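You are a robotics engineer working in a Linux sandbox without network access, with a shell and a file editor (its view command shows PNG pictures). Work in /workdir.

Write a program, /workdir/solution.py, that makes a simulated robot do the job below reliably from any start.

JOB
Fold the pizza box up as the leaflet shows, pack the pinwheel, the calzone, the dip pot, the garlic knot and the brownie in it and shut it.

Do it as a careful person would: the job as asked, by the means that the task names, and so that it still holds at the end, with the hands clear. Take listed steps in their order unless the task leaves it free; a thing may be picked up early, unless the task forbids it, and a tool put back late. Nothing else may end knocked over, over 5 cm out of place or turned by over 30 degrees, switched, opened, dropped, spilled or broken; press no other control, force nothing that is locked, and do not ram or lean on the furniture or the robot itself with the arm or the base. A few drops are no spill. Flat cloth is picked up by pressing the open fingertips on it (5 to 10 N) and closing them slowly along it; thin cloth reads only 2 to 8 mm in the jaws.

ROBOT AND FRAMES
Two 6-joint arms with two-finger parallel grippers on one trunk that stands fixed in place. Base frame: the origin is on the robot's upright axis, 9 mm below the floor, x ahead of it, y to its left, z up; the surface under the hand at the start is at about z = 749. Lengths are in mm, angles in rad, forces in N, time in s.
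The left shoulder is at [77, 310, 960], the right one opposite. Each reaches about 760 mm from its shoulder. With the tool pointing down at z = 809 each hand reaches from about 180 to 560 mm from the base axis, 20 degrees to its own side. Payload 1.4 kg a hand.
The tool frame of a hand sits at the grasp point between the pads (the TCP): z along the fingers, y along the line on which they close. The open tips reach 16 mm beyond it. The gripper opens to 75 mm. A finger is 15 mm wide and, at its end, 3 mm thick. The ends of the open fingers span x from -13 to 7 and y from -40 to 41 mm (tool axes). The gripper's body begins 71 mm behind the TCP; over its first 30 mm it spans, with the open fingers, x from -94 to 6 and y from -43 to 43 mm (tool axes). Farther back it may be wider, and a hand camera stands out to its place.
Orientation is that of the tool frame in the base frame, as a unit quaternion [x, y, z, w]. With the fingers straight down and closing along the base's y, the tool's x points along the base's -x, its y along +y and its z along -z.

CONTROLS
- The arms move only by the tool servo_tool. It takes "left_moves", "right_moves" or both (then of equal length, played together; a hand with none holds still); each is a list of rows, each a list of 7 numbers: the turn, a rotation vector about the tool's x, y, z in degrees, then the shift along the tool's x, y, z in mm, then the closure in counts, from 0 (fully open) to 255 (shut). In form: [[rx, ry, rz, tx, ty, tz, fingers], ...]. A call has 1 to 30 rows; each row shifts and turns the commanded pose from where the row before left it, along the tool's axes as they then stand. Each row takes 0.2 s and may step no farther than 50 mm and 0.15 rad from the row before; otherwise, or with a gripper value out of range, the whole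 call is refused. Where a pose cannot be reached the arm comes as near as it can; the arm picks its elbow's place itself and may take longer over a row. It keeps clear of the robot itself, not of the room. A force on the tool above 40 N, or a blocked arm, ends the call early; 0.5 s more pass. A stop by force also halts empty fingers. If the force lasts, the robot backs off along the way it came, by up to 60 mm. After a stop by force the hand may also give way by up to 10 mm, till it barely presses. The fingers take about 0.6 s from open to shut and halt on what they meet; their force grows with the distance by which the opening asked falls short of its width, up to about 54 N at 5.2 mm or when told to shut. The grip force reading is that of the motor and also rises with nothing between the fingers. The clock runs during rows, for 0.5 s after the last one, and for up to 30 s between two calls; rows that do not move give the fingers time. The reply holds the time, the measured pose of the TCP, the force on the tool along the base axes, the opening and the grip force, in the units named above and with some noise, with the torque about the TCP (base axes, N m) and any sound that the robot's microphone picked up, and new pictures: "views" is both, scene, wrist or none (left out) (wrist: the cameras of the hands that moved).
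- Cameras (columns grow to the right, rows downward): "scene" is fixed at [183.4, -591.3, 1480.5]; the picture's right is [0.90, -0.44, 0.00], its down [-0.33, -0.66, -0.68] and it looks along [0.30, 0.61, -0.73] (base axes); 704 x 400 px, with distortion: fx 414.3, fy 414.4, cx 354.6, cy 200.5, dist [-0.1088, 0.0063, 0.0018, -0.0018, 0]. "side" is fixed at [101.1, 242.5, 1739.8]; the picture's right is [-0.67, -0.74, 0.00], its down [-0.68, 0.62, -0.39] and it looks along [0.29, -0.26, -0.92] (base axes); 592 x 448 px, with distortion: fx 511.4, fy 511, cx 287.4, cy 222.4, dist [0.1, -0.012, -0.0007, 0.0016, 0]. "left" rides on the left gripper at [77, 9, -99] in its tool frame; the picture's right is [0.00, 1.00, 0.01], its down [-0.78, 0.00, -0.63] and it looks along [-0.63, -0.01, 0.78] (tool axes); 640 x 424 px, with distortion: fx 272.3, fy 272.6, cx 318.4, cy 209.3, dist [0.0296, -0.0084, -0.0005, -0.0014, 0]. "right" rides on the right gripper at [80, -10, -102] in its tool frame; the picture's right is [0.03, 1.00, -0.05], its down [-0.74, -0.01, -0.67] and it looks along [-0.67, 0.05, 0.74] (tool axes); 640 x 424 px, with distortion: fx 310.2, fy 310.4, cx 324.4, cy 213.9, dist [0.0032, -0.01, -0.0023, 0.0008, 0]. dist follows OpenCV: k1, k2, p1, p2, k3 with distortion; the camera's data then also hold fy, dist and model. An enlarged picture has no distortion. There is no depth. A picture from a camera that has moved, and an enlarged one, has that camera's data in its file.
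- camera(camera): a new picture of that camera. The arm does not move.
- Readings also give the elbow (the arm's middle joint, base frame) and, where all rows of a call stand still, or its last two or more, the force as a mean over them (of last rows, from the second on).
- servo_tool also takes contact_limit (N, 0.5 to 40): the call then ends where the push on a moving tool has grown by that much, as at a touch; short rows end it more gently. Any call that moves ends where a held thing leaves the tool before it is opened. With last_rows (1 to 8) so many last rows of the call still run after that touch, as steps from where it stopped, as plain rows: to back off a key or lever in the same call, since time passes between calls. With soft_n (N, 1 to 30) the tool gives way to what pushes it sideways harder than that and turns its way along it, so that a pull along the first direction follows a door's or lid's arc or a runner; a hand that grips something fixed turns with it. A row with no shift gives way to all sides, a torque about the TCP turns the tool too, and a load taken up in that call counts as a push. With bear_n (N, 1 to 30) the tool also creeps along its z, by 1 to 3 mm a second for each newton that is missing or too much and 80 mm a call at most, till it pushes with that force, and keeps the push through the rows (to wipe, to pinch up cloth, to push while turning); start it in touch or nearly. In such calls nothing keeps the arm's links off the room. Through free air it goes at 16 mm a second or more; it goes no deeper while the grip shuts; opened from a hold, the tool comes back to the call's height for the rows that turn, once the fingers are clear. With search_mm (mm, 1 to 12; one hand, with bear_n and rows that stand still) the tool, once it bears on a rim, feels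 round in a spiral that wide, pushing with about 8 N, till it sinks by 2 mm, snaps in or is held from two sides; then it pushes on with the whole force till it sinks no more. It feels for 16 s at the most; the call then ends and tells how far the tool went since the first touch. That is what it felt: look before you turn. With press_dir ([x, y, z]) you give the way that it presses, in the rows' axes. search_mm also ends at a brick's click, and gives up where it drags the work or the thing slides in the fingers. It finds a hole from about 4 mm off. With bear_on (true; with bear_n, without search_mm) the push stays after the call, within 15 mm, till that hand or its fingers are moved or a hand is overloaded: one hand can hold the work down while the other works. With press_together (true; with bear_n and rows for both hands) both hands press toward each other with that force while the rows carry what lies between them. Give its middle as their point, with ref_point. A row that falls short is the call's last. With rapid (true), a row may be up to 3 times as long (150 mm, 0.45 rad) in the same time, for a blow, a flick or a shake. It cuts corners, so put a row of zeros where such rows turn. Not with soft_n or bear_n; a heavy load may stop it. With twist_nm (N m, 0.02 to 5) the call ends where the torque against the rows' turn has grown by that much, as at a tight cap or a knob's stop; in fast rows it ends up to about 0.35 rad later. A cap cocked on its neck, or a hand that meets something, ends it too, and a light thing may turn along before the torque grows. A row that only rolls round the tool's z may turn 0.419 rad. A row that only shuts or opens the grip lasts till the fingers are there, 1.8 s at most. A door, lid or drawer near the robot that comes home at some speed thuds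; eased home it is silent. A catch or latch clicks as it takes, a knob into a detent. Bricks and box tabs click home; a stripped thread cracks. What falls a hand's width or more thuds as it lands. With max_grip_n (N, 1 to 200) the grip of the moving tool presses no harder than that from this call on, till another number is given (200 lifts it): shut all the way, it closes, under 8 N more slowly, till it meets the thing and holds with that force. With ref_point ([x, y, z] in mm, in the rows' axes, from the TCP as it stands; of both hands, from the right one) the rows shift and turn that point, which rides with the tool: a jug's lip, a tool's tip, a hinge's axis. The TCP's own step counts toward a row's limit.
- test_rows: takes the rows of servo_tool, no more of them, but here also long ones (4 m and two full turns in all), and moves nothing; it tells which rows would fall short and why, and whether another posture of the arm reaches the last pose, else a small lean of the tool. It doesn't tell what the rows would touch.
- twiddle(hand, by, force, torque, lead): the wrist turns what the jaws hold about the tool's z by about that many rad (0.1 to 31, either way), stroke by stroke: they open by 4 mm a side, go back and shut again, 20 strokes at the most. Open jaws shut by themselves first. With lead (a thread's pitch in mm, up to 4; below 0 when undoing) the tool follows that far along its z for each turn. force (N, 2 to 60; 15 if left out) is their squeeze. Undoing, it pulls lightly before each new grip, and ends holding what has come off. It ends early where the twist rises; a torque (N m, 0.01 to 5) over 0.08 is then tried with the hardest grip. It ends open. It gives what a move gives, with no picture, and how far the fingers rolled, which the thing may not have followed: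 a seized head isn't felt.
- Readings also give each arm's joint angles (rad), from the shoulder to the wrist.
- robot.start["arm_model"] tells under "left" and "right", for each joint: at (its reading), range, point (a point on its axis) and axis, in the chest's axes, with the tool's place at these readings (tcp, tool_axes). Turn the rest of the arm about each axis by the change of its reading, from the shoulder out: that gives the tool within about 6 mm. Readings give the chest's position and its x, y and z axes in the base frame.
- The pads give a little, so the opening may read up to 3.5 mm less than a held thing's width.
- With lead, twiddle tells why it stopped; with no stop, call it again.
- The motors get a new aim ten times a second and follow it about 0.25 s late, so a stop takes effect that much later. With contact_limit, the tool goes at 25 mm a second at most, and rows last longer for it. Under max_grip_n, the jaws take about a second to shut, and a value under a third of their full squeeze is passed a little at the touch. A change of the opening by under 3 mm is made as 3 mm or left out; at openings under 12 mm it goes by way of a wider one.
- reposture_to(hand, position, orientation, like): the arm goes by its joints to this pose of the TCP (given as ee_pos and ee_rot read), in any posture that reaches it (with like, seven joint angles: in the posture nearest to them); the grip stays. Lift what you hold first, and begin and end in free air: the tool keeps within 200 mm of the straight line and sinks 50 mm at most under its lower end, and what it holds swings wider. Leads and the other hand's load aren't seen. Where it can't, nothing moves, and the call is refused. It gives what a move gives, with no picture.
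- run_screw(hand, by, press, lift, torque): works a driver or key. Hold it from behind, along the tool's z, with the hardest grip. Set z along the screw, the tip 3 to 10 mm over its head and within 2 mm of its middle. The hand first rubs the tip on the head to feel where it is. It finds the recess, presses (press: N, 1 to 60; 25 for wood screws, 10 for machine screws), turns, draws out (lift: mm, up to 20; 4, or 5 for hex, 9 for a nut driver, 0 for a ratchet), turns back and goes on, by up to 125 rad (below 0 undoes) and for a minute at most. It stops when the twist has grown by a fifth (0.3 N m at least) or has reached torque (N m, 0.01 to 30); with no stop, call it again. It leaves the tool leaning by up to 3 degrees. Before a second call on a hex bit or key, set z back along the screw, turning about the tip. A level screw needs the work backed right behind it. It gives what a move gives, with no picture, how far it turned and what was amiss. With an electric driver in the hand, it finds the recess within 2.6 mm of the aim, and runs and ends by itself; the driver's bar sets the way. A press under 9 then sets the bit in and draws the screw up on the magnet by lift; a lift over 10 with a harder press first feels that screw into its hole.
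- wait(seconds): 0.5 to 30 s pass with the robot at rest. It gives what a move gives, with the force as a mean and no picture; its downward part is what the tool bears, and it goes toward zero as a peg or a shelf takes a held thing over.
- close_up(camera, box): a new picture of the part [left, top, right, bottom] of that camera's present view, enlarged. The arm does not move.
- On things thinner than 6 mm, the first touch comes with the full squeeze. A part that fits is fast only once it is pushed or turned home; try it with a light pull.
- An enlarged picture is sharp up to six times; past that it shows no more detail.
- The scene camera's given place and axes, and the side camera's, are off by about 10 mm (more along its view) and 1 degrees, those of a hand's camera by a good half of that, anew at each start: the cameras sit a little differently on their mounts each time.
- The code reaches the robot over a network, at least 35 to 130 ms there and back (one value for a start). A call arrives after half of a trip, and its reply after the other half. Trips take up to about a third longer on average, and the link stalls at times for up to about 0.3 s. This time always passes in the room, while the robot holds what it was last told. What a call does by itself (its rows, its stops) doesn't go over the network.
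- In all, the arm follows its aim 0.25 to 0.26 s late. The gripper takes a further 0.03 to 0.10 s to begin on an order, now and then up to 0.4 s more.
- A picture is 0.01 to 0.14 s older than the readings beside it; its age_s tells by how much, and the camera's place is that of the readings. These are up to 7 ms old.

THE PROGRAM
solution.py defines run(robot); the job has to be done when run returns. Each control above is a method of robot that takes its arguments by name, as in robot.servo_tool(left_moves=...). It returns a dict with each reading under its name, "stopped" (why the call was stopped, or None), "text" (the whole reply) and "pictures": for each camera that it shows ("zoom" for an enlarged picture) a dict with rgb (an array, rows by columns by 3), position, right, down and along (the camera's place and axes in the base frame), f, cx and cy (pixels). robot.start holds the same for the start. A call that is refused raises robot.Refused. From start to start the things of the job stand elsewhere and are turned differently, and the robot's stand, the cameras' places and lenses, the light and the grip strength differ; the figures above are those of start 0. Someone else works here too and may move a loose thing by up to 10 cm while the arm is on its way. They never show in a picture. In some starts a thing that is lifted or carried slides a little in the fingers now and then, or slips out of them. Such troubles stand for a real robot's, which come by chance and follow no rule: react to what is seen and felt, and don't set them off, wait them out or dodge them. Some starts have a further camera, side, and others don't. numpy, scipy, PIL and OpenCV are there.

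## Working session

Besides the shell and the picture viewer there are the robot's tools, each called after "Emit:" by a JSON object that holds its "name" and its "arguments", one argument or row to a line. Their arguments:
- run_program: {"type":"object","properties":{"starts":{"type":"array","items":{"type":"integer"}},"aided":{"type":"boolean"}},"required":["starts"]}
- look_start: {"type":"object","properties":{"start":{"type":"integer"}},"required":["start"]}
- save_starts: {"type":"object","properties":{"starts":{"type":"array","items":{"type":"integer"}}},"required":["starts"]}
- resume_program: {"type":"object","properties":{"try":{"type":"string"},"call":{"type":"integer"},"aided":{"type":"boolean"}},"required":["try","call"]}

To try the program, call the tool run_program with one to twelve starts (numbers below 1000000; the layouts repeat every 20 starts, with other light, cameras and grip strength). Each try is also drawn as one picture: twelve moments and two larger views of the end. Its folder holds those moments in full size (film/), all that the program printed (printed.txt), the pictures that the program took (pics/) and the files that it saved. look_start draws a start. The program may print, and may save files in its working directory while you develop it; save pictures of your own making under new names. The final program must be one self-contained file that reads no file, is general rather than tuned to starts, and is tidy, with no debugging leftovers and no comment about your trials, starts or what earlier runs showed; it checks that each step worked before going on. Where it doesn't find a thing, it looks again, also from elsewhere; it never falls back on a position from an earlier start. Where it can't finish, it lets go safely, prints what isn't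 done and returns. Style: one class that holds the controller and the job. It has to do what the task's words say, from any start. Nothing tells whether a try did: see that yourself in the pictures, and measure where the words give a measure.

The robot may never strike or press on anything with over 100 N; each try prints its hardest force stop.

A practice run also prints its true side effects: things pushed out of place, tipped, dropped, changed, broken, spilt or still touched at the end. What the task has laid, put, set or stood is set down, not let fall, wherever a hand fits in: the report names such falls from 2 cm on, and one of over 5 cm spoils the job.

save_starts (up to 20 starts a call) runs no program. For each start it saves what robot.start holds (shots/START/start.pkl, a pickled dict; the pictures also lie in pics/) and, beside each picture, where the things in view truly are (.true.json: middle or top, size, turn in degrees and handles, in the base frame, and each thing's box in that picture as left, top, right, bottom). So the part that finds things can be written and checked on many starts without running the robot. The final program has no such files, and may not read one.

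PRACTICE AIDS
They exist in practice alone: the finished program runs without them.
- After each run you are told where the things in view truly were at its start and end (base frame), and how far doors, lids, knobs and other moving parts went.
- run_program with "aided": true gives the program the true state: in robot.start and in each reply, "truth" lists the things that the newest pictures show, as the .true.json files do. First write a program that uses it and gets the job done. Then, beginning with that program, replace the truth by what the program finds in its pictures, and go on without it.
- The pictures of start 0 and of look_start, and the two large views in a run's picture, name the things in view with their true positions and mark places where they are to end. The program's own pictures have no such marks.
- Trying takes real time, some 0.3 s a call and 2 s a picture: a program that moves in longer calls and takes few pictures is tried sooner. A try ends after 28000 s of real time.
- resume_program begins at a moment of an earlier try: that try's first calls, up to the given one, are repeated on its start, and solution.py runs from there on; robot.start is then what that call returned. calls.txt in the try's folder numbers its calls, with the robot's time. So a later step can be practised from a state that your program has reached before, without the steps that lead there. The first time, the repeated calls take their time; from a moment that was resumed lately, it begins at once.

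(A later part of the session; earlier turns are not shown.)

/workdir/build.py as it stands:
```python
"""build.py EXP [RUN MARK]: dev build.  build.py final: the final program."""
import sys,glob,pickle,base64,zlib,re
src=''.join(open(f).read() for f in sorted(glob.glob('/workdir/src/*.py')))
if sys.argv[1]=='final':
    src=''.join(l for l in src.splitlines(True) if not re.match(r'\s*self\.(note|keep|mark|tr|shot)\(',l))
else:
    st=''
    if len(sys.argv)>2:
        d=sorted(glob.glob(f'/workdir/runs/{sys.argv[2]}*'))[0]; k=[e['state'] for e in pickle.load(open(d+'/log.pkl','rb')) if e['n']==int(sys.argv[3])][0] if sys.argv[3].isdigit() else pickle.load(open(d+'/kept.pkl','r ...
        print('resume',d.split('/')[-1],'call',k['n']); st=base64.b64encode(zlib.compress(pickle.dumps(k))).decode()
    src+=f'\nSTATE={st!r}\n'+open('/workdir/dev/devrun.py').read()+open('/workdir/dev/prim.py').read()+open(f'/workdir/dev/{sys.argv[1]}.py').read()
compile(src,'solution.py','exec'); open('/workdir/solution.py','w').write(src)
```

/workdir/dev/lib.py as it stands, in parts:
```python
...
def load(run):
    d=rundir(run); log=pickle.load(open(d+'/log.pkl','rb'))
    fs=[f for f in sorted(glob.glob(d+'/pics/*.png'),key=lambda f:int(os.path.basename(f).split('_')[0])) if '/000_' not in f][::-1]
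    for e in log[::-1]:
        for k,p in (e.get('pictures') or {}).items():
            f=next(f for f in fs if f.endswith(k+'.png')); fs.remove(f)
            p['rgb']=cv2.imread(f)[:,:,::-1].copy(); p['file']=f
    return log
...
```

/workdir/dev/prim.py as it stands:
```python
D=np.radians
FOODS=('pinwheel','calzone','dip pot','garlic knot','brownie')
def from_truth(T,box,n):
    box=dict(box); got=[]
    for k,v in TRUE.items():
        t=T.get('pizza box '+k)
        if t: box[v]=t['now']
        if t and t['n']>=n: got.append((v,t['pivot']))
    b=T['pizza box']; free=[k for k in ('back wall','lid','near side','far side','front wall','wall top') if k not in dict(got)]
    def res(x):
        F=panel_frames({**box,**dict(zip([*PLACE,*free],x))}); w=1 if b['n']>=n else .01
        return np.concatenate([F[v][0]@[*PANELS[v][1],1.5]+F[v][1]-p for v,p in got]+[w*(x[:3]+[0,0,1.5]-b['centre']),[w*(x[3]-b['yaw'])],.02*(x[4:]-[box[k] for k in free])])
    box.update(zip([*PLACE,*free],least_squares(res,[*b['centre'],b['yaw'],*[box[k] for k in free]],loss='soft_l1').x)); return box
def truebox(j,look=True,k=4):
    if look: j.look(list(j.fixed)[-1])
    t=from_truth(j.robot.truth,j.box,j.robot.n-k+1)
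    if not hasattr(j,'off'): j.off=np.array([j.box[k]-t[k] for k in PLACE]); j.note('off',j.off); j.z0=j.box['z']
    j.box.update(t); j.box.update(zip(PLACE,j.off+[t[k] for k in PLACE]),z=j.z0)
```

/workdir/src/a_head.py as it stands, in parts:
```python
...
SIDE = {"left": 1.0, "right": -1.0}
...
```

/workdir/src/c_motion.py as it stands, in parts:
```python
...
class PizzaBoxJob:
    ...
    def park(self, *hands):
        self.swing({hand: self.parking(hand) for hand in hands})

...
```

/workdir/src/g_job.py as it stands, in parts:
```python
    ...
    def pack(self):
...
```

```bash
cd /workdir && cat src/c_motion.py; cat dev/devrun.py dev/x7.py; cat last.sh
```

```text
class Trouble(Exception):
    """A step could not be done as planned."""


class PizzaBoxJob:
    """The controller of the two arms and the job itself."""

    def __init__(self, robot):
        self.robot = robot
        self.reading = robot.start
        self.heard = ""
        self.opening = {hand: OPEN for hand in SIDE}
        self.command = {hand: chain(hand, self.joints(hand))[:2] for hand in SIDE}
        self.errors = {hand: unpack_errors(np.zeros(ERROR_COUNT)) for hand in SIDE}
        self.friction = {hand: FRICTION.copy() for hand in SIDE}
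        self.bias = {hand: np.zeros(6) for hand in SIDE}
        self.fixed, self.mount = {}, {}
        for name, picture in robot.start["pictures"].items():
            view = self.as_view(name, picture)
            if name in SIDE:
                tip, axes = self.command[name]
                self.mount[name] = (axes.T @ (view["position"] - tip), axes.T @ view["axes"])
            else:
                self.fixed[name] = view
        self.box = dict.fromkeys([*PANELS, *PLACE], 0.0)
        self.blocks = {"plate": PLATE, "trunk": TRUNK}
        self.table_edge = None
        self.reserved, self.guesses = [], ()
        self.white = {name: np.full(3, 215.0) for name in robot.start["pictures"]}
        self.food = {}
        self.random = np.random.default_rng(0)

    # ------------------------------------------------------------------ moving

    def joints(self, hand):
        """The motors' angles, sharpened by the finer reading of the tool's place."""
        j, s = self.reading[hand + "_joint angles"], -SIDE[hand]
        q = np.array([s * j[0], j[1], j[3], j[4], s * (j[5] - np.pi / 2), s * j[6]])
        axes = chain(hand, q)[1]
        fine = inverse(hand, self.reading[hand + "_ee_pos"] + axes @ TIP, axes)
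        return fine if np.max(np.abs(fine - q)) < 0.02 else q

    def width(self, hand):
        return self.reading[hand + "_gripper_width"]

    def lag(self, hand):
        """How far each motor is from its command."""
        return self.joints(hand) - inverse(hand, *self.command[hand])

    def pose(self, hand):
        """The true place of the fingertip and the true axes of the tool."""
        lag = np.clip(self.lag(hand) / (0.5 * FRICTION), -1, 1)
        flex = GEAR_FLEX * (self.lag(hand) - np.clip(self.lag(hand), -FRICTION, FRICTION))
        return true_pose(hand, self.joints(hand) + flex, self.errors[hand], lag)

    def motor_angles(self, hand, tip, axes):
        """What the motors read when the fingertip truly has this pose."""
        lean = turned(self.errors[hand]["lean"])
        q = inverse(hand, (tip - shoulder(hand)) @ lean + shoulder(hand), lean.T @ axes)
        return q - reading_error(hand, q, self.errors[hand])

    def rows(self, poses):
        """The rows of one call that lead the hands from their commands through poses of the fingertips."""
        moves = {hand + "_moves": [] for hand in poses}
        for hand, way in poses.items():
            closure = int(round(255 * (1 - self.opening[hand] / OPEN)))
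            for (p0, r0), (p1, r1) in zip([self.command[hand], *way], way[:ROWS]):
                row = [*np.degrees(turn_of(r0.T @ r1)), *(r0.T @ (p1 - r1 @ TIP - p0) + TIP)]
                moves[hand + "_moves"].append([*map(float, row), closure])
        return moves

    def reachable(self, poses):
        """Commanded poses in steps that rows can take, drawn back a little where the robot would meet itself."""
        for _ in range(6):
            poses = {hand: between(self.command[hand], way, 46, 0.145) for hand, way in poses.items()}
            count = max(map(len, poses.values()))
            poses = {hand: way + way[-1:] * (count - len(way)) for hand, way in poses.items()}
            verdict = self.robot.test_rows(**self.rows(poses))["text"]
            shorts = re.findall(r"(\w+) hand would fall short: row ([\d, ]+)\(row \d+: (.*?);", verdict)
            if not shorts:
                return poses
            self.note("SHORT", verdict[:110], np.int32(np.degrees(inverse(shorts[0][0], *poses[shorts[0][0]][int(shorts[0][1].split(",")[0]) - 1]))))
            for hand, numbers, reason in shorts:
                away = 4 * SIDE[hand] * ALONG if "other arm" in reason else 4 * ACROSS + 2 * UP
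                spots = np.array([poses[hand][int(number) - 1][0] for number in numbers.split(",")])
                poses[hand] = [(tip + away * (np.linalg.norm(spots - tip, axis=1).min() < 6), axes) for tip, axes in poses[hand]]
        raise Trouble(reason)

    def play(self, tracks, squeeze=200):
        """Send lists of commanded joint angles, one entry a row, to one or both arms."""
        reach = LOWER - [0, 0, 0.12, 0, 0, 0]
        poses = {hand: [chain(hand, np.clip(q, reach, UPPER))[:2] for q in tracks[hand]] for hand in tracks}
        while any(poses.values()):
            poses, done = self.reachable(poses), ROWS
            self.reading = self.robot.servo_tool(**self.rows(poses), max_grip_n=squeeze)
            self.command.update({hand: way[:done][-1] for hand, way in poses.items()})
            self.heard += "".join(re.findall(r"heard:.*", self.reading["text"]))
            stopped = self.reading["stopped"] or "".join(re.findall(r".*out of reach", self.reading["text"]))
            if stopped:
                self.command = {hand: chain(hand, self.joints(hand))[:2] for hand in SIDE}
                if "left the tool" not in stopped:
                    raise Trouble(stopped)
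                done = int(re.search(r"\d+", stopped + " 1")[0])
            poses = {hand: way[done:] for hand, way in poses.items()}

    def settle(self, hand):
        """Give a free arm its command outright, so that later rows count from a known pose."""
        tip, axes = self.command[hand]
        with suppress(self.robot.Refused):
            self.reading = self.robot.reposture_to(
                hand=hand, position=(tip - axes @ TIP).tolist(), orientation=Rotation.from_matrix(axes).as_quat().tolist(),
                like=[float(angle) for angle in self.reading[hand + "_joint angles"]])

    def astray(self, hand):
        """Whether a free arm is too far from its command: the robot drops the command when a hold ends."""
        return np.any(np.abs(self.lag(hand)) > 1.3 * FRICTION + 0.04)

    def lead(self, hand, q, way):
        """What a command needs beyond q for joints that move that way (-1 to 1) to get there."""
        friction = self.friction[hand].copy()
        friction[1] *= 0.3 + 0.075 * abs(gravity_torques(hand, q)[1])
        return friction * way + self.bias[hand]

    def track(self, hand, stops, step, rest):
        """Commands that take the fingertip through stops: place, axes and perhaps force and torque."""
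        q0, way, track = self.joints(hand), np.zeros(6), []
        for tip, axes, *load in between(self.pose(hand), stops, step, min(0.12, step / 100)):
            q = self.motor_angles(hand, tip, axes)
            way = np.clip(way + (q - q0) / np.radians(0.15), -1, 1)
            track.append(q + self.lead(hand, q, way) + overreach(hand, q, *load))
            q0 = q
        return track + (track[-1:] or [inverse(hand, *self.command[hand])]) * rest

    def move(self, hand, *stops, step=20, rest=0, squeeze=200):
        self.play({hand: self.track(hand, stops, step, rest)}, squeeze)

    def insist(self, hand, stops, step, most, squeeze=200, hold=None):
        """Push through stops one by one, aiming up to most farther where the hand falls behind.

        If the other hand holds the work at the stop hold, it resists being dragged, and the stops follow it.
        """
        other, extra, resist = OTHER[hand], NONE, NONE
        anchor = self.pose(other)[0]

        def drift():
            return (self.pose(other)[0] - anchor) * [1, 1, 0]

        for tip, *rest in stops:
            tracks = {hand: self.track(hand, [(tip + drift() + extra, *rest)], step, 0)}
            if hold and np.linalg.norm(drift()) > 3:
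                resist = capped(resist - 1.5 * drift(), 30)
                tracks[other] = self.track(other, [(hold[0] + resist, *hold[1:])], 44, 0)[-1:]
            self.play(tracks, squeeze)
            self.note("   insist", np.int32(np.round(np.r_[(tip + drift() - self.pose(hand)[0]) @ rz(self.box["yaw"]), np.linalg.norm(drift())])))
            if np.linalg.norm(drift()) > 30:
                raise Trouble("the box slides away")
            extra = capped(extra + 0.6 * (tip + drift() - self.pose(hand)[0]), most)

    def glide(self, hand, tips, axes, squeeze=200):
        """Lead a free hand exactly through places: a joint that goes on the same way keeps the lead that it has."""
        for count, tip in enumerate([*tips, *tips[-1:] * 3]):
            if count >= len(tips) and np.linalg.norm(self.pose(hand)[0] - tip) < 1.5:
                break
            goal = self.motor_angles(hand, tip, axes)
            lack = goal - self.motor_angles(hand, *self.pose(hand))
            turning = (lack * (self.lag(hand) + self.bias[hand]) > 0) & (np.abs(lack) > 0.003)
            lead = np.where(turning, self.lead(hand, goal, 0.7 * np.sign(lack)), -self.lag(hand))
            self.play({hand: [self.joints(hand) + lack * share + lead for share in (0.5, 1)]}, squeeze)
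            self.note("   insist", np.int32(np.round(self.pose(hand)[0] - tip)))

    def surroundings(self, hand, tips, axes, width, load=(), apart=()):
        """How far the arm is from itself, the robot's plate, the tray and the leaflet at these poses."""
        q = self.motor_angles(hand, tips, axes)
        balls = arm_balls(hand, tips, axes, width)
        lower, upper = balls[..., :-UPPER_ARM, :], balls[..., -UPPER_ARM:, :]
        gaps = [block_gaps(lower, block).min(-1) for name, block in self.blocks.items() if name not in apart]
        camera = np.linalg.norm(upper[..., :3] - (tips + axes @ (BODY_BALLS[-1, :3] - TIP))[..., None, :], axis=-1)
        as_read = block_gaps(hand_balls(*chain(hand, q + overreach(hand, q, *load))[:2], width + 10), PLATE)
        return np.min([*gaps, as_read.min(-1) - 2, camera.min(-1) - 66], 0)

    def room(self, hand, tips, axes, *more, **named):
        """As surroundings, and also from the limits of its joints."""
        q = self.motor_angles(hand, tips, axes)
        limits = np.minimum(150 * slack(q) - 7, 60 * (q[..., 2] - LOWER[2]))
        return np.minimum(self.surroundings(hand, tips, axes, *more, **named), limits)

    def clearance(self, hand, tips, axes, width, other=None):
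        """As surroundings, and also from the table, the box and the other arm in its present or a given pose."""
        balls, shapes = arm_balls(hand, tips, axes, width), [panel_frames({**self.box, **guess}) for guess in [{}, *self.guesses]]
        others = arm_balls(OTHER[hand], *(other or self.pose(OTHER[hand]))[:2], self.opening[OTHER[hand]])
        gaps = [panel_gaps(balls, frames, name) for frames in shapes for name in PANELS
                if frames is shapes[0] or not np.allclose(frames[name][0], shapes[0][name][0])]
        gaps += [ball_gaps(balls, others), balls[..., 2] - balls[..., 3] - self.box["z"] - 25]
        return np.minimum(np.min(gaps, (0, -1)), self.surroundings(hand, tips, axes, width))

    def free_way(self, hand, goal, other=None):
        """Poses that lead to goal along a straight line of the joints, bent round what is in the way."""
        start, width = self.pose(hand), max(self.opening[hand], self.width(hand))
        q0, q1 = inverse(hand, *start), inverse(hand, *goal[:2])
        count = int(max(np.linalg.norm(goal[0] - start[0]) / 28, np.max(np.abs(q1 - q0)) / 0.115)) + 3
        tips, turns, _, _ = chain(hand, np.linspace(q0, q1, count))
        tips[:, 2] = np.maximum(tips[:, 2], min(start[0][2], goal[0][2]))
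        share = np.linspace(0, 1, count)[1:-1, None]
        arches = np.sin(np.pi * share) ** 0.6 * np.c_[1 - share, share]
        ends = self.clearance(hand, tips[[0, -1]], turns[[0, -1]], width, other)
        wanted = np.minimum(np.min(ends + 7 * count * np.c_[share, 1 - share] - 7, 1), 26)
        bulges = np.array([0, 40, 80, 140])[:, None, None] * np.array([UP, UP])
        for spread in (70, 90, 50, 90, 50, 30, 90, 50, 30, 20):
            q = self.motor_angles(hand, tips[1:-1] + arches @ bulges, turns[1:-1] + 0 * bulges[:, :1, None])
            q = inverse(hand, tips[1:-1] + arches @ bulges, turns[1:-1]) + np.clip(q, LOWER + 0.04, UPPER - 0.04) - q
            ways = chain(hand, q)[:2]
            gaps = self.clearance(hand, *ways, width, other)
            lacks = np.maximum(wanted - gaps, 0)
            best = np.argmin(np.sum(lacks ** 2, 1) + np.linalg.norm(bulges, axis=(1, 2)) / 2)
            if lacks[best].max() < 7:
                break
            bulges = bulges[best] + self.random.normal(0, spread, (24, 2, 3)) * (np.arange(24) > 0)[:, None, None]
        if np.any((lacks[best] > 10) & (gaps[best] < 3)):
            raise Trouble(f"the {hand} arm has no free way")
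        return [*zip(ways[0][best], ways[1][best]), goal[:2]]

    def swing(self, goals, rest=0, squeeze=200):
        """Take one or both hands to poses through free air; where their ways cross, one after the other."""
        def balls(hand, *poses):
            return np.concatenate([arm_balls(hand, *pose[:2], OPEN) for pose in poses])

        def go(ways):
            self.play({hand: self.track(hand, way, 44, rest) for hand, way in ways.items()}, squeeze)

        for hand in filter(self.astray, SIDE):
            self.command[hand] = chain(hand, self.joints(hand))[:2]
            self.settle(hand)
        gaps = {hand: ball_gaps(balls(hand, goal), balls(OTHER[hand], self.pose(OTHER[hand]))).min()
                for hand, goal in goals.items()}
        order = sorted(goals, key=gaps.get, reverse=True)
        if len(goals) > 1 and min(gaps.values()) > 25:
            ways = {hand: self.free_way(hand, goal, goals[OTHER[hand]]) for hand, goal in goals.items()}
            if ball_gaps(*(balls(hand, *way[::-2]) for hand, way in ways.items())).min() > 20:
                return go(ways)
        if gaps[order[0]] < 20:
            self.play({OTHER[order[0]]: self.track(OTHER[order[0]], self.free_way(OTHER[order[0]], self.parking(OTHER[order[0]])), 44, 0)})
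        for hand in order:
            go({hand: self.free_way(hand, goals[hand])})

    def parking(self, hand):
        """A pose to the side in which the arm hides little of the table from the scene camera."""
        table = np.array([(x, y, 760.0) for x in range(200, 600, 40) for y in range(-350, 351, 50)])
        poses = [(np.array([x, y * SIDE[hand], 990.0]), facing(180 + turn * SIDE[hand]))
                 for x, y, turn in ((230, 520, 40), (130, 560, 60), (330, 500, 30), (400, 450, 20))]
        return min(poses, key=lambda pose: behind_balls(self.fixed["scene"]["position"], table,
                                                        arm_balls(hand, *pose, OPEN)).sum() // 8)

    def park(self, *hands):
        self.swing({hand: self.parking(hand) for hand in hands})

    def at(self, x, y, z):
        """A point of the box frame in the base frame."""
        return self.along([x, y, z]) + [self.box["x"], self.box["y"], self.box["z"]]

    def along(self, vector):
        """A direction or axes of the box frame in the base frame."""
        return rz(self.box["yaw"]) @ np.asarray(vector, float)

    def local(self, point):
        """A point of the base frame in the box frame."""
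        return (point - self.at(0, 0, 0)) @ rz(self.box["yaw"])

    def placed(self, stops):
        """Stops of the box frame in the base frame."""
        return [(self.at(*tip), *map(self.along, rest)) for tip, *rest in stops]

    def approach(self, routine):
        """Swing the hands to where they begin a routine."""
        firsts = openers(routine)
        self.opening.update({hand: part["opening"] for hand, part in firsts.items()})
        self.swing({hand: self.placed(part["stops"])[0] for hand, part in firsts.items()})

    def perform(self, routine):
        last = {}
        for part in routine:
            hand, stops = part["hand"], self.placed(part["stops"])
            self.opening[hand], last[hand] = part["opening"], stops[-1] if stops else last[hand]
            if part["firm"]:
                self.insist(hand, stops, part["step"], part["firm"], hold=last.get(OTHER[hand]))
            else:
                self.move(hand, *stops, step=part["step"], rest=part["rest"], squeeze=part["squeeze"])
            self.tr(part)


LIMIT = 16
import pickle, time, base64, zlib, traceback, copy
np.set_printoptions(precision=1, suppress=True, linewidth=220)
TRUE = {'left side':'near side','right side':'far side','left front ear':'near front ear','right front ear':'far front ear','left back ear':'near back ear','right back ear':'far back ear','front wall':'front wall','wall top':'wall top','inner wall':'inner wall','back wall':'back wall','lid':'lid','left lid wing':'near wing','right lid wing':'far wing','lid flap':'flap'}
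def strip(o):
    if isinstance(o, dict): return {k: (np.zeros(v.shape[:2]+(0,), np.uint8) if k == 'rgb' else strip(v)) for k, v in o.items()}
    if isinstance(o, (list, tuple)): return type(o)(strip(v) for v in o)
    return copy.deepcopy(o)
def fmt(v):
    if isinstance(v, (float, np.floating)): return '%.2f' % v if abs(v) < 10 else '%.1f' % v
    if isinstance(v, dict): return '{' + ', '.join(f'{k}: {fmt(x)}' for k, x in v.items()) + '}'
    if isinstance(v, (list, tuple)): return '[' + ', '.join(fmt(x) for x in v) + ']'
    return str(v)
class Tap:
    def __init__(s, robot):
        s.r = robot; s.start = robot.start; s.Refused = robot.Refused; s.n = 0; s.log = []; s.truth = {}; s.job = None; s.said = {}
    def __getattr__(s, name):
        f = getattr(s.r, name)
        def g(**k):
            r = f(**k); s.n += 1
            if name == 'test_rows': return r
            for t in r.get('truth') or []: s.truth[t['name']] = {**t, 'n': s.n}
            s.log.append({**strip(r), 'n': s.n, 'call': name, 'state': s.job.state() if r.get('pictures') else None, 'cmd': dict(s.job.command)})
            extra = [l for l in r['text'].split('\n') if name == 'servo_tool' and not l.startswith(('clock', 'left_', 'right_', 'chest', 'left joints', 'right joints', 'stops so far'))]
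            if r.get('stopped') or extra: s.job.note('!!', str(r.get('stopped') or extra)[:110])
            return r
        return g
class Dev(PizzaBoxJob):
    def __init__(s, robot):
        t = Tap(robot); t.job = s; s.kept = {}; s.out = open('notes.txt', 'w')
        super().__init__(t)
        if STATE:
            st = pickle.loads(zlib.decompress(base64.b64decode(STATE))); t.n = st.pop('n'); s.__dict__.update(st)
    def state(s): return {**strip({k: v for k, v in s.__dict__.items() if k not in ('robot', 'kept', 'out')}), 'n': s.robot.n}
    def note(s, *a):
        print(f'[{s.robot.n} {s.reading["clock"]:.0f}s]', *map(fmt, a), file=s.out, flush=True)
        if a[0] in ('TROUBLE', 'AGAIN'):
            s.robot.troubles = s.robot.__dict__.get('troubles', 0) + 1
            if s.robot.troubles > LIMIT: raise RuntimeError('too many troubles')
    def keep(s, k, v): s.kept[k] = strip(v)
    def mark(s, k): s.kept['mark ' + k] = s.state(); s.note('MARK', k)
    def tr(s, tag='', pic=False):
        if pic: s.shot()
        if isinstance(tag, dict) and not tag['stops']:
            h = tag['hand']; tag = '%s w%.1f g%.0f' % (h[0].upper(), s.width(h), s.reading[h + '_gripper_force'])
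        if isinstance(tag, dict):
            h = tag['hand']; p, r = s.pose(h); e = s.local(p) - tag['stops'][-1][0]
            tag = '%s %s e%s r%s w%.1f g%.0f' % (h[0].upper(), np.int32(np.round(s.local(p))), np.int32(np.round(e)), np.int32(np.round(np.degrees(turn_of(s.along(np.eye(3)).T @ r @ tag['stops'][-1][1].T)))), s.width(h), s.reading[h + '_gripper_force'])
            tag = re.sub(r'\[ +', '[', re.sub(' +', ' ', tag))
        T = s.robot.truth; n = s.robot.n; o = []
        if 'pizza box' in T:
            b = T['pizza box']; short = lambda k: ''.join(w[0] for w in k.split()) if k not in ('front wall', 'lid', 'flap') else k.split()[0]
            now = {short(v): T['pizza box ' + k]['now'] for k, v in TRUE.items() if 'pizza box ' + k in T and T['pizza box ' + k]['n'] == n}
            if b['n'] == n: now.update(X=b['centre'][0], Y=b['centre'][1], YAW=b['yaw'], TILT=b.get('tilt', 0))
                if abs(v - s.robot.said.get(k, 0)) > 1.01: s.robot.said[k] = v; o.append('%s=%.0f' % (k, v))
        s.note(tag, '|', *o)
    def track_box(s, views, reach):
        r = super().track_box(views, reach); T = s.robot.truth; short = lambda k: ''.join(w[0] for w in k.split()) if k not in ('front wall', 'lid', 'flap') else k.split()[0]
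        if 'pizza box' in T and hasattr(s, 'off'):
            t = from_truth(T, s.box, s.robot.n - 3)
            s.tr('seen ' + str(np.round([s.box[k] - t[k] for k in PLACE] - s.off, 1)[[0, 1, 3]]) + ' '.join(' WRONG %s=%.0f(%.0f)' % (short(v), s.box[v], t[v]) for k, v in TRUE.items() if T.get('pizza box ' + k, {'n': 0})['n'] >= s.robot.n - 3 and abs(s.box[v] - t[v]) > 6))
        else:
            now = {**{short(k): s.box[k] for k in list(PANELS)[1:]}, 'X': s.box['x'], 'Y': s.box['y'], 'YAW': s.box['yaw']}; o = []
                if abs(v - s.robot.said.get(k, 0)) > 4: s.robot.said[k] = v; o.append('%s=%.0f' % (k, v))
            s.note('seen', *o)
        return r
    def true_food(s, k):
        t = s.robot.truth[k]; c = np.array(t['centre']) + s.off[:3]
        return np.array([c[0], c[1], t['foot_top_z'][0] + s.off[2], t['yaw'], t['size'][1] / np.ptp(FOOD[k][:, 1])])
    def search_food(s, views):
        old = s.food; super().search_food(views)
        if all(k in s.robot.truth for k in FOOD) and hasattr(s, 'off'): old = {k: s.true_food(k) for k in FOOD}
        s.note('  food', len(views), *['%s%s' % (k[:3], np.int32(np.round(s.food[k][:2] - old[k][:2] if k in old else s.food[k][:2])).tolist() if k in s.food else ' MISSING') for k in FOOD if k not in s.food or k not in old or np.linalg.norm(s.food[k][:2] - old[k][:2]) > 4])
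    def calibrate(s):
        if STATE: return
        super().calibrate()
        if s.robot.truth:
            s.look(list(s.fixed)[-1]); t = from_truth(s.robot.truth, s.box, s.robot.n - 3); s.off = np.array([s.box[k] - t[k] for k in PLACE]); s.note('off', s.off)
    def survey_table(s):
        if not STATE: super().survey_table(); s.mark('cal')
    def shot(s, p=(0, 0, 20), w=420, cams=('scene', 'side')):
        for c in cams:
            v = s.fixed[c]; P = s.at(*p); (u, vv), _ = project(v, P); r = v['f'] * w / 2 / np.linalg.norm(P - v['position']); H, W = v['rgb'].shape[:2]
            s.robot.close_up(camera=c, box=[int(max(0, u - r)), int(max(0, vv - r * .7)), int(min(W, u + r)), int(min(H, vv + r * .7))])
def run(robot):
    j = Dev(robot)
    t0 = time.time()
    try: experiment(j)
    except Exception: j.note('\n'.join([l for l in traceback.format_exc().split('\n') if '^^' not in l and not l.startswith('  File')][-3:]))
    j.note('real', time.time() - t0, 'cpu', time.process_time())
    pickle.dump(j.robot.log, open('log.pkl', 'wb')); pickle.dump(j.kept, open('kept.pkl', 'wb'))
def experiment(j): j.run()
#!/bin/bash
# last.sh [run]: notes of a run (default newest)
d=$(ls -d /workdir/runs/$1/ 2>/dev/null | grep start || ls -d /workdir/runs/$1*/ | sort | tail -1); echo $d; cat $d/notes.txt | python3 -c "
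import sys,re
o=''
for l in sys.stdin:
    m=re.search(r'insist \[(.*)\]',l)
    if m: o+=' '+','.join(m[1].split()) if ${I:-0} else ''
    else: print(re.sub(r' \d+s\]',']',l.rstrip()).replace(' w75.0 g0','').replace('r[0 0 0] ','')[:${W:-150}],o); o=''
"
```

```bash
cd /workdir && cat dev/foodv.py; python3 dev/foodv.py 062; cat runs/062_start14/printed.txt | tail -20; ls runs/062_start14
```

```text
exec(open('/workdir/dev/lib.py').read())
import re
for d in sorted(glob.glob('/workdir/runs/'+sys.argv[1]+'*')):
    notes=open(d+'/notes.txt').read(); G=re.findall(r'\[(\d+) \d+s\] at grip ([a-z ]+) \|',notes)
    if not G: continue
    L=pickle.load(open(d+'/log.pkl','rb')); K=pickle.load(open(d+'/kept.pkl','rb'))
    j=from_state([e['state'] for e in L if e['state']][-1])
    for n,name in G:
        n=int(n); o=[]; T=None
        for i,e in enumerate(L[:-1]):
            fresh=False
            for t in e.get('truth') or []:
                if t['name']==name: T=t; fresh=True
            if n<=e['n']<=n+6 and e['call']=='servo_tool':
                j.reading=e; j.command=L[i+1]['cmd']; c=np.array(T['centre'])+j.off[:3]
                if e['n']==n: h=min(SIDE,key=lambda h:np.linalg.norm(j.pose(h)[0]-c))
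                p,r=j.pose(h); y=r[:,1]; x=np.cross(UP,y); hd=np.degrees(np.arctan2(x[1],x[0]))
                rel=np.int32(np.round([(c-p)@x,(c-p)@y,p[2]-T['foot_top_z'][0]-j.off[2]]))
                o.append(('%s pitch%.0f '%(h[0],np.degrees(np.arccos(-r[2,2]))) if e['n']==n else '')+'%s a%.0f w%.0f g%.1f'%(str(rel.tolist()).replace(' ','') if fresh or e['n']==n else '',(T['yaw']-hd+90)%180-90,j.width(h),e[h+'_gripper_force']))
        print(d[-7:],n,name[:4],T['size'][:2],' | '.join(o))
start14 1159 pinw [52.0, 52.0] l pitch18 [2,-7,3] a28 w75 g0.0 | [3,2,2] a31 w49 g4.8 | [1,0,2] a30 w49 g5.0 | [4,1,4] a30 w49 g5.4
start14 1217 calz [72.0, 42.0] r pitch28 [1,5,8] a-1 w66 g0.0 | [3,-3,7] a-0 w38 g3.8 | [-9,7,81] a10 w10 g0.1 | [-9,7,81] a10 w0 g41.0
start14 1265 calz [72.0, 42.0] r pitch29 [3,4,7] a3 w64 g0.0 | [5,-2,7] a2 w33 g5.9 | [4,-3,7] a2 w32 g6.0 | [-1,0,4] a3 w32 g6.3
start14 1319 dip  [53.0, 53.0] r pitch28 [2,-1,5] a-22 w74 g0.1 | [2,-1,4] a-22 w52 g6.3 | [1,-1,4] a-21 w52 g6.2 | [0,-1,3] a-21 w52 g6.8
start14 1377 garl [44.0, 44.0] r pitch5 [0,0,2] a-37 w66 g0.0 | [0,-1,2] a-38 w46 g4.0 | [-1,0,19] a-40 w41 g3.8 | [2,1,19] a-40 w41 g3.9
start14 1431 brow [45.0, 45.0] r pitch18 [1,-3,5] a90 w67 g0.0 | [5,-2,5] a90 w36 g6.6 | [5,-1,5] a90 w36 g6.4 | [3,0,5] a89 w35 g6.3
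start18 1443 pinw [50.0, 50.0] r pitch28 [2,1,3] a-65 w74 g0.1 | [1,-3,3] a-68 w56 g5.8 | [-15,-2,79] a-68 w24 g0.0 | [-156,-35,71] a-44 w0 g0.1
start18 1497 pinw [50.0, 50.0] r pitch28 [2,-1,3] a-4 w75 g0.0 | [3,0,3] a-5 w49 g3.7 | [4,-1,3] a-6 w49 g3.3 | [3,0,3] a-5 w49 g3.9
start18 1580 calz [75.0, 44.0] l pitch36 [7,-5,5] a-12 w65 g0.1 | [8,2,6] a-12 w44 g3.3 | [-13,3,80] a-10 w19 g0.1 | [-11,2,79] a-10 w0 g34.1
start18 1630 calz [75.0, 44.0] l pitch44 [3,-5,4] a-6 w65 g0.5 | [4,1,4] a-8 w41 g6.9 | [-20,3,79] a-7 w9 g0.1 | [-20,3,80] a-7 w0 g29.8
start18 1674 calz [75.0, 44.0] l pitch36 [2,-1,3] a-15 w66 g0.0 | [4,0,12] a-13 w37 g6.7 | [4,1,11] a-13 w37 g6.5 | [3,1,14] a-13 w37 g6.7
start18 1732 dip  [52.0, 52.0] l pitch28 [2,0,3] a-23 w75 g0.1 | [4,0,5] a-25 w50 g8.0 | [3,0,5] a-26 w50 g7.5 | [3,-1,5] a-26 w50 g7.4
start18 1788 garl [40.0, 40.0] r pitch18 [2,2,2] a-69 w64 g0.1 | [2,0,2] a-70 w38 g4.0 | [2,0,2] a-69 w38 g4.3 | [3,0,2] a-70 w38 g3.6
start18 1846 brow [42.0, 42.0] r pitch28 [3,-1,4] a90 w63 g0.1 | [4,0,4] a90 w33 g6.2 | [4,1,4] a-90 w33 g6.3 | [4,-1,5] a-90 w33 g6.2
_start5 1008 pinw [48.0, 48.0] l pitch4 [-1,19,18] a26 w72 g0.0 | [-1,3,17] a27 w39 g8.7 | [0,17,65] a28 w16 g0.0 | [5,30,55] a29 w0 g34.8
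_start5 1057 pinw [48.0, 48.0] l pitch5 [-2,3,1] a28 w71 g0.1 | [-3,-1,1] a29 w46 g6.0 | [-2,0,0] a29 w46 g5.9 | [-1,0,1] a29 w46 g6.8
_start5 1113 calz [75.0, 44.0] l pitch19 [5,0,8] a12 w66 g0.0 | [3,0,5] a9 w39 g4.9 | [4,1,5] a9 w39 g5.3 | [4,-1,5] a9 w39 g5.8
_start5 1169 dip  [48.0, 48.0] r pitch5 [-3,2,0] a47 w71 g0.1 | [2,0,0] a46 w46 g8.6 | [1,2,1] a46 w46 g7.3 | [2,0,3] a45 w46 g7.3
_start5 1223 garl [39.0, 39.0] r pitch18 [0,-2,5] a49 w63 g0.2 | [-1,0,2] a49 w37 g4.1 | [-1,0,4] a48 w37 g4.1 | [-2,0,3] a49 w37 g4.5
_start5 1279 brow [43.0, 43.0] r pitch37 [5,2,5] a-89 w66 g0.1 | [4,-2,2] a-90 w37 g3.9 | [3,1,3] a90 w37 g4.2 | [3,0,5] a90 w37 g4.1
_start7 1048 pinw [52.0, 52.0] l pitch29 [4,-2,7] a76 w75 g0.1 | [1,2,5] a80 w53 g6.0 | [-1,-1,10] a81 w50 g6.0 | [-4,2,11] a81 w50 g6.7
_start7 1104 calz [79.0, 47.0] l pitch28 [3,1,5] a20 w68 g0.0 | [3,1,5] a19 w44 g5.3 | [2,0,5] a18 w44 g5.6 | [1,-2,6] a19 w44 g5.7
_start7 1160 dip  [48.0, 48.0] r pitch28 [3,0,5] a3 w75 g0.0 | [7,-2,8] a3 w47 g3.8 | [7,0,7] a3 w47 g3.6 | [6,1,8] a3 w47 g3.9
_start7 1214 garl [39.0, 39.0] r pitch28 [3,6,3] a48 w64 g0.0 | [3,0,3] a45 w37 g6.3 | [5,0,3] a46 w37 g6.1 | [4,-1,4] a46 w37 g5.9
_start7 1268 brow [44.0, 44.0] r pitch45 [8,1,10] a-1 w67 g0.0 | [11,-1,9] a0 w35 g6.6 | [10,0,9] a-0 w35 g6.4 | [10,0,9] a-0 w35 g6.1
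_start9 1005 pinw [53.0, 53.0] l pitch28 [2,-2,8] a-6 w75 g0.1 | [3,1,8] a-6 w50 g6.9 | [2,1,9] a-7 w50 g7.9 | [-2,1,8] a-6 w50 g7.7
_start9 1059 calz [76.0, 45.0] l pitch28 [4,1,5] a-0 w66 g0.0 | [5,2,5] a-0 w39 g4.3 | [5,1,3] a0 w39 g3.4 | [5,0,4] a1 w39 g4.0
_start9 1113 dip  [48.0, 48.0] r pitch36 [3,1,7] a-43 w75 g0.1 | [7,2,7] a-47 w47 g5.9 | [7,1,8] a-46 w47 g5.2 | [6,1,6] a-46 w47 g5.4
_start9 1171 garl [43.0, 43.0] r pitch5 [-6,0,6] a73 w67 g0.0 | [-5,2,2] a73 w40 g6.4 | [-4,0,2] a73 w40 g5.6 | [-4,1,1] a73 w40 g6.3
_start9 1229 brow [41.0, 41.0] r pitch28 [1,0,5] a-1 w63 g0.1 | [2,0,4] a-0 w35 g3.5 | [2,1,3] a-1 w35 g3.1 | [1,1,4] a-1 w35 g3.6
The box is folded, packed and shut.
calls.txt
film
film.png
kept.pkl
log.pkl
notes.txt
pics
printed.txt
solution.py
```

```bash
cd /workdir && python3 - <<'E'
import pickle
L=pickle.load(open('runs/062_start14/log.pkl','rb'))
last=None
for e in L:
    for t in e.get('truth') or []:
        if t['name']=='calzone':
            s=str({k:v for k,v in t.items() if k not in('box','name')})
            if s!=last and e['n']>1200: print(e['n'],s[:230])
            last=s
for e in L:
    if 1215<=e['n']<=1225 or 1263<=e['n']<=1285: print(e['n'],e['call'],e.get('right_gripper_width'),e.get('right_gripper_force'),e.get('right_contact_force'),e.get('stopped'))
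E
grep -n "GENTLE" src/a_head.py; sed -n '/^FOOD/,/^SYMM/p' src/a_head.py
```

```text
1219 {'centre': [565.0, 18.0, 750.0], 'size': [72.0, 42.0, 25.0], 'yaw': -109.0, 'tilt': 0, 'foot_top_z': [738.0, 763.0]}
1221 {'centre': [550.0, 16.0, 750.0], 'size': [72.0, 42.0, 25.0], 'yaw': -98.0, 'tilt': 0, 'foot_top_z': [738.0, 762.0]}
1267 {'centre': [554.0, 15.0, 750.0], 'size': [72.0, 42.0, 25.0], 'yaw': -99.0, 'tilt': 0, 'foot_top_z': [738.0, 763.0]}
1269 {'centre': [548.0, -4.0, 818.0], 'size': [72.0, 42.0, 25.0], 'yaw': -98.0, 'tilt': 2, 'foot_top_z': [805.0, 832.0]}
1271 {'centre': [391.0, -182.0, 823.0], 'size': [72.0, 42.0, 25.0], 'yaw': -121.0, 'tilt': 1, 'foot_top_z': [809.0, 836.0]}
1273 {'centre': [389.0, -182.0, 807.0], 'size': [72.0, 42.0, 25.0], 'yaw': -121.0, 'tilt': 1, 'foot_top_z': [794.0, 821.0]}
1275 {'centre': [394.0, -181.0, 796.0], 'size': [72.0, 42.0, 25.0], 'yaw': -121.0, 'tilt': 1, 'foot_top_z': [783.0, 809.0]}
1277 {'centre': [393.0, -182.0, 776.0], 'size': [72.0, 42.0, 25.0], 'yaw': -122.0, 'tilt': 1, 'foot_top_z': [762.0, 789.0]}
1279 {'centre': [393.0, -183.0, 760.0], 'size': [72.0, 42.0, 25.0], 'yaw': -122.0, 'tilt': 2, 'foot_top_z': [747.0, 774.0]}
1281 {'centre': [394.0, -182.0, 751.0], 'size': [72.0, 42.0, 25.0], 'yaw': -122.0, 'tilt': 1, 'foot_top_z': [737.0, 764.0]}
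1283 {'centre': [395.0, -182.0, 749.0], 'size': [72.0, 42.0, 25.0], 'yaw': -122.0, 'tilt': 0, 'foot_top_z': [737.0, 762.0]}
1472 {'centre': [395.0, -184.0, 749.0], 'size': [72.0, 42.0, 25.0], 'yaw': -122.0, 'tilt': 0, 'foot_top_z': [737.0, 762.0]}
1474 {'centre': [399.0, -182.0, 751.0], 'size': [72.0, 42.0, 25.0], 'yaw': -119.0, 'tilt': 0, 'foot_top_z': [738.0, 763.0]}
1476 {'centre': [397.0, -182.0, 750.0], 'size': [72.0, 42.0, 25.0], 'yaw': -119.0, 'tilt': 0, 'foot_top_z': [738.0, 762.0]}
1478 {'centre': [397.0, -182.0, 750.0], 'size': [72.0, 42.0, 25.0], 'yaw': -119.0, 'tilt': 0, 'foot_top_z': [737.0, 762.0]}
1480 {'centre': [396.0, -181.0, 750.0], 'size': [72.0, 42.0, 25.0], 'yaw': -119.0, 'tilt': 0, 'foot_top_z': [737.0, 762.0]}
1482 {'centre': [396.0, -180.0, 750.0], 'size': [72.0, 42.0, 25.0], 'yaw': -119.0, 'tilt': 0, 'foot_top_z': [737.0, 762.0]}
1484 {'centre': [396.0, -180.0, 749.0], 'size': [72.0, 42.0, 25.0], 'yaw': -119.0, 'tilt': 0, 'foot_top_z': [737.0, 762.0]}
1513 {'centre': [396.0, -179.0, 749.0], 'size': [72.0, 42.0, 25.0], 'yaw': -119.0, 'tilt': 0, 'foot_top_z': [737.0, 762.0]}
1515 {'centre': [396.0, -178.0, 749.0], 'size': [72.0, 42.0, 25.0], 'yaw': -119.0, 'tilt': 0, 'foot_top_z': [737.0, 762.0]}
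1517 {'centre': [396.0, -175.0, 749.0], 'size': [72.0, 42.0, 25.0], 'yaw': -119.0, 'tilt': 0, 'foot_top_z': [737.0, 762.0]}
1527 {'centre': [397.0, -176.0, 749.0], 'size': [72.0, 42.0, 25.0], 'yaw': -118.0, 'tilt': 0, 'foot_top_z': [737.0, 762.0]}
1529 {'centre': [397.0, -184.0, 749.0], 'size': [72.0, 42.0, 25.0], 'yaw': -118.0, 'tilt': 0, 'foot_top_z': [737.0, 762.0]}
1531 {'centre': [397.0, -185.0, 749.0], 'size': [72.0, 42.0, 25.0], 'yaw': -118.0, 'tilt': 0, 'foot_top_z': [737.0, 762.0]}
1533 {'centre': [396.0, -181.0, 749.0], 'size': [72.0, 42.0, 25.0], 'yaw': -119.0, 'tilt': 0, 'foot_top_z': [737.0, 762.0]}
1535 {'centre': [396.0, -179.0, 749.0], 'size': [72.0, 42.0, 25.0], 'yaw': -119.0, 'tilt': 0, 'foot_top_z': [737.0, 762.0]}
1537 {'centre': [396.0, -178.0, 749.0], 'size': [72.0, 42.0, 25.0], 'yaw': -119.0, 'tilt': 0, 'foot_top_z': [737.0, 762.0]}
1215 servo_tool 65.5 0.1 [15.2, 6.0, -0.8] None
1217 servo_tool 65.5 0.0 [-6.6, -6.4, 4.4] None
1219 servo_tool 37.5 3.8 [-1.8, -2.3, 4.5] None
1221 servo_tool 9.8 0.1 [2.6, 0.8, 0.5] stopped in row 7 (right hand): the held thing left the tool; the commanded pose is now the measured one
1223 servo_tool 0.0 41.0 [-2.1, -1.8, -1.4] None
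1225 servo_tool 0.0 41.2 [-2.9, -1.8, -0.2] None
1263 servo_tool 64.1 0.2 [-8.1, -7.0, 5.0] None
1265 servo_tool 64.1 0.0 [4.7, 0.2, 6.5] None
1267 servo_tool 32.8 5.9 [-2.0, -2.9, 6.0] None
1269 servo_tool 32.5 6.0 [-0.7, 1.1, -3.9] None
1271 servo_tool 32.5 6.3 [6.1, 1.0, -2.0] None
1273 servo_tool 32.5 5.6 [1.0, 1.6, 3.4] None
1275 servo_tool 32.5 5.5 [0.1, 1.2, 3.8] None
1277 servo_tool 32.5 5.3 [0.3, 1.7, 4.3] None
1279 servo_tool 32.5 5.6 [0.0, 1.5, 4.3] None
1281 servo_tool 32.5 5.2 [0.7, 1.2, 3.0] None
1283 servo_tool 46.5 0.1 [-1.0, 0.9, 3.7] None
1285 servo_tool 46.5 0.0 [-1.8, 0.0, -4.2] None
110:GENTLE = 5.5
FOOD = {
    "pinwheel": np.r_[ring(24, 0), ring(25.5, 8), ring(24, 16), ring(19, 19)],
    "calzone": np.r_[ring(37, 2, -10, 190), ring(36, 8, -10, 190), ring(29, 16, -8, 188), ring(14, 23) + [0, 12, 0]] - [0, 15, 0],
    "dip pot": np.r_[ring(22, 0), ring(26, 19), ring(26, 21.5)],
    "garlic knot": np.r_[ring(15, 0), ring(21, 8), ring(17, 16), ring(8, 22)],
    "brownie": np.r_[ring(31, 0, 45, 315, 4), ring(30, 22, 45, 315, 4)],
}
SYMMETRY = {"calzone": 180, "brownie": 90}
```

```bash
cd /workdir && cat > dev/x10.py <<'E'
def experiment(j):
    global GENTLE
    GENTLE = 7.0
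    j.pack()
    j.park(*SIDE)
E
python3 build.py x10 062_start14 "fetch dip pot"
```

```text
resume 062_start14 call 1297
```

Emit:
{"name": "resume_program", "arguments": {
  "try": "062_start14",
  "call": 1297,
  "aided": true
}}

```text
start 14: the program ran to its end; ended at 1625 s after 206 calls; force stops 0; side effects: pz calzone broken; picture: runs/063_start14/film.png
truly, at the start (base frame, mm): pizza box middle [294.0, -97.0, 735.0], turned 11.0 degrees; pinwheel middle [560.0, 109.0, 748.0], turned 129.0 degrees; pizza box inside top [294.0, -96.0, 737.0], turned 11.0 degrees; calzone middle [557.0, 18.0, 750.0], turned -113.0 degrees; dip pot middle [568.0, -55.0, 748.0], turned 19.0 degrees; garlic knot middle [525.0, -136.0, 751.0], turned 51.0 degrees; brownie middle [540.0, -224.0, 750.0], turned 77.0 degrees; pizza box back wall middle [270.0, 28.0, 735.0], turned to -0.0 degrees (shut 90.0, open 0.0); pizza box lid middle [247.0, 148.0, 735.0], turned to -0.0 degrees (shut 90.0, open 0.0); pizza box left back ear middle [150.0, 4.0, 735.0], turned to 0.0 degrees (shut 90.0, open 0.0); pizza box left lid wing middle [136.0, 130.0, 735.0], turned to 0.0 degrees (shut 90.0, open 0.0); pizza box right back ear middle [390.0, 50.0, 735.0], turned to 0.0 degrees (shut 90.0, open 0.0); pizza box right lid wing middle [357.0, 172.0, 735.0], turned to 0.0 degrees (shut 90.0, open 0.0); pizza box lid flap middle [225.0, 263.0, 735.0], turned to 0.0 degrees (shut 90.0, open 0.0); pizza box inner wall middle [329.0, -279.0, 735.0], turned to 0.0 degrees (shut 90.0, open 0.0); pizza box left side middle [174.0, -120.0, 735.0], turned to 0.0 degrees (shut 90.0, open 0.0)
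truly, at the end (base frame, mm): pizza box middle [348.0, -139.0, 735.0], turned -4.0 degrees; pinwheel middle [397.0, -82.0, 747.0], turned 72.0 degrees; pizza box inside top [348.0, -137.0, 737.0], turned -4.0 degrees; calzone middle [395.0, -182.0, 749.0], turned -122.0 degrees; dip pot middle [300.0, -83.0, 747.0], turned 125.0 degrees; garlic knot middle [283.0, -189.0, 750.0], turned 176.0 degrees; brownie middle [333.0, -144.0, 749.0], turned 175.0 degrees; pizza box wall top middle [341.0, -237.0, 787.0], turned to 81.6 degrees (shut 90.0, open 0.0); pizza box left front ear middle [274.0, -232.0, 761.0], turned to 89.6 degrees (shut 90.0, open 0.0); pizza box front wall middle [341.0, -240.0, 761.0], turned to 89.5 degrees (shut 90.0, open 0.0); pizza box inner wall middle [341.0, -233.0, 762.0], turned to 97.5 degrees (shut 90.0, open 0.0); pizza box lid flap middle [371.0, 183.0, 864.0], turned to 55.5 degrees (shut 90.0, open 0.0); pizza box right front ear middle [408.0, -242.0, 761.0], turned to 89.6 degrees (shut 90.0, open 0.0); island left top drawer middle [370.0, -848.0, 756.0], slid to 0.0 (shut 0.0, open 472.0)
truly, parts that move: pizza box back wall turns from 90 (shut) to 0 (open) degrees: -0 at the start, -0.9 to 34.3 on the way, 19.3 at the end; pizza box lid turns from 90 (shut) to 0 (open) degrees: -0 at the start, -2.3 to 26.4 on the way, 8.6 at the end; pizza box left back ear turns from 90 (shut) to 0 (open) degrees: 0 at the start, -28.9 to 150 on the way, 85.8 at the end; pizza box left lid wing turns from 90 (shut) to 0 (open) degrees: 0 at the start, 0 to 153.9 on the way, 89.7 at the end; pizza box right back ear turns from 90 (shut) to 0 (open) degrees: 0 at the start, -41 to 155.1 on the way, 85.5 at the end; pizza box right lid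 wing turns from 90 (shut) to 0 (open) degrees: 0 at the start, -0.4 to 154.5 on the way, 89.7 at the end; pizza box lid flap turns from 90 (shut) to 0 (open) degrees: 0 at the start, -19.1 to 98.1 on the way, 55.5 at the end; pizza box inner wall turns from 90 (shut) to 0 (open) degrees: 0 at the start, 0 to 111 on the way, 97.5 at the end
```

```bash
cd /workdir; W=130 I=1 ./last.sh 063; python3 dev/foodv.py 063
```

```text
/workdir/runs/063_start14/
[1305]   fits [[2046, 54]] 
[1305] seen [-0.6  0.8 -0.1] | ns=90 nfe=90 nbe=86 wt=82 iw=98 lid=9 nw=90 fw=90 flap=56 X=348 Y=-139 YAW=-4 
[1313]   food 8 
[1313] MARK fetch dip pot 
[1313] margins [17.5] 
[1313]   plan dip pot right 224.0 -28 8.40 14.0 6.07 [-52.  52.   3.] 
[1317]   food 2 
[1325]   food 2 gar[6, -1]  -2,-3,-1 0,1,2 0,1,0
[1337] at grip dip pot | fs=90 ffe=90 fbe=86 bw=19  2,1,-2 0,-1,1 1,0,3 2,1,3 2,1,2 3,1,3
[1339]   gripped 51.8 53.6 6.20 [3.5 3.6 1. ] 
[1353]   at place [-0.3  0.4  0.4] 51.8  -1,0,3 -1,0,0 -2,-1,0 1,1,0 0,0,0
[1367]   fits [[1797, 51]] 
[1367] seen [-0.6  0.8 -0.1] | front=90 
[1375]   food 8 
[1375] MARK fetch garlic knot 
[1375] margins [17.5] 
[1375]   plan garlic knot right 92.0 -5 13.0 15.0 6.23 [-56. -52.   3.] 
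[1379]   food 2 cal[-1, -5] 
[1389]   food 2 cal[1, -4]  -2,1,2 1,2,0 -1,2,0 1,-1,0
[1397] at grip garlic knot |  -3,-1,-1 1,1,2 -2,0,-1 0,0,-1
[1399]   gripped 44.8 44.5 7.20 [ 0.4  0.4 -1.2] 
[1419]   at place [-2.3 -1.2 -0.3] 40.6  2,1,3 -2,0,0 -1,0,0 1,2,8 3,2,-1 2,2,-2 2,1,-2 -2,-1,0
[1431]   fits [[1875, 54]] 
[1431] seen [-1.1  0.9 -0.2] | 
[1439]   food 8 
[1439] MARK fetch brownie 
[1439] margins [16.7] 
[1439]   plan brownie right 172.0 -18 8.92 2.40 19.4 [-12.  -8.   3.] 
[1439]   plan brownie right 284.0 -5 4.64 2.40 14.1 [4. 0. 3.] 
[1439]   plan brownie right 248.0 -28 4.07 2.40 16.5 [-8. -0.  3.] 
[1439]   plan brownie right 252.0 -36 3.80 2.40 15.0 [0. 4. 3.] 
[1439]   plan brownie right 252.0 -44 0.74 2.02 10.1 [-16. -16.   3.] 
[1443]   food 2 cal[-2, -4] 
[1451]   food 2 cal[-2, -4]  0,2,1 2,2,3 -1,1,-1
[1461] at grip brownie |  -5,-1,-4 2,-1,2 2,0,1 2,0,0 1,0,0
[1463]   gripped 34.4 43.8 6.80 [-0.2  0.6 -0.3] 
[1479]   at place [-0.5  0.7 -1. ] 34.4  0,1,3 -1,0,0 0,0,0 0,1,0 1,1,0 0,1,-1
[1493]   fits [[1856, 54]] 
[1493] seen [-0.1  0.8  0. ] | 
[1501]   food 8 
[1503] real 264.4 cpu 44.2 
start14 1337 dip  [53.0, 53.0] r pitch28 [4,-1,6] a-22 w74 g0.1 | [6,-1,4] a-21 w52 g6.2 | [5,-1,5] a-21 w52 g6.2 | [3,-1,3] a-21 w52 g6.7
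start14 1397 garl [44.0, 44.0] r pitch5 [0,0,2] a-38 w67 g0.1 | [0,0,2] a-38 w45 g7.2 | [0,-1,22] a-42 w41 g6.3 | [2,0,22] a-42 w41 g6.0
start14 1461 brow [45.0, 45.0] r pitch18 [2,-2,3] a90 w66 g0.0 | [1,-2,3] a-90 w34 g6.8 | [0,-2,2] a89 w34 g7.3 | [-1,0,3] a90 w34 g7.2
```

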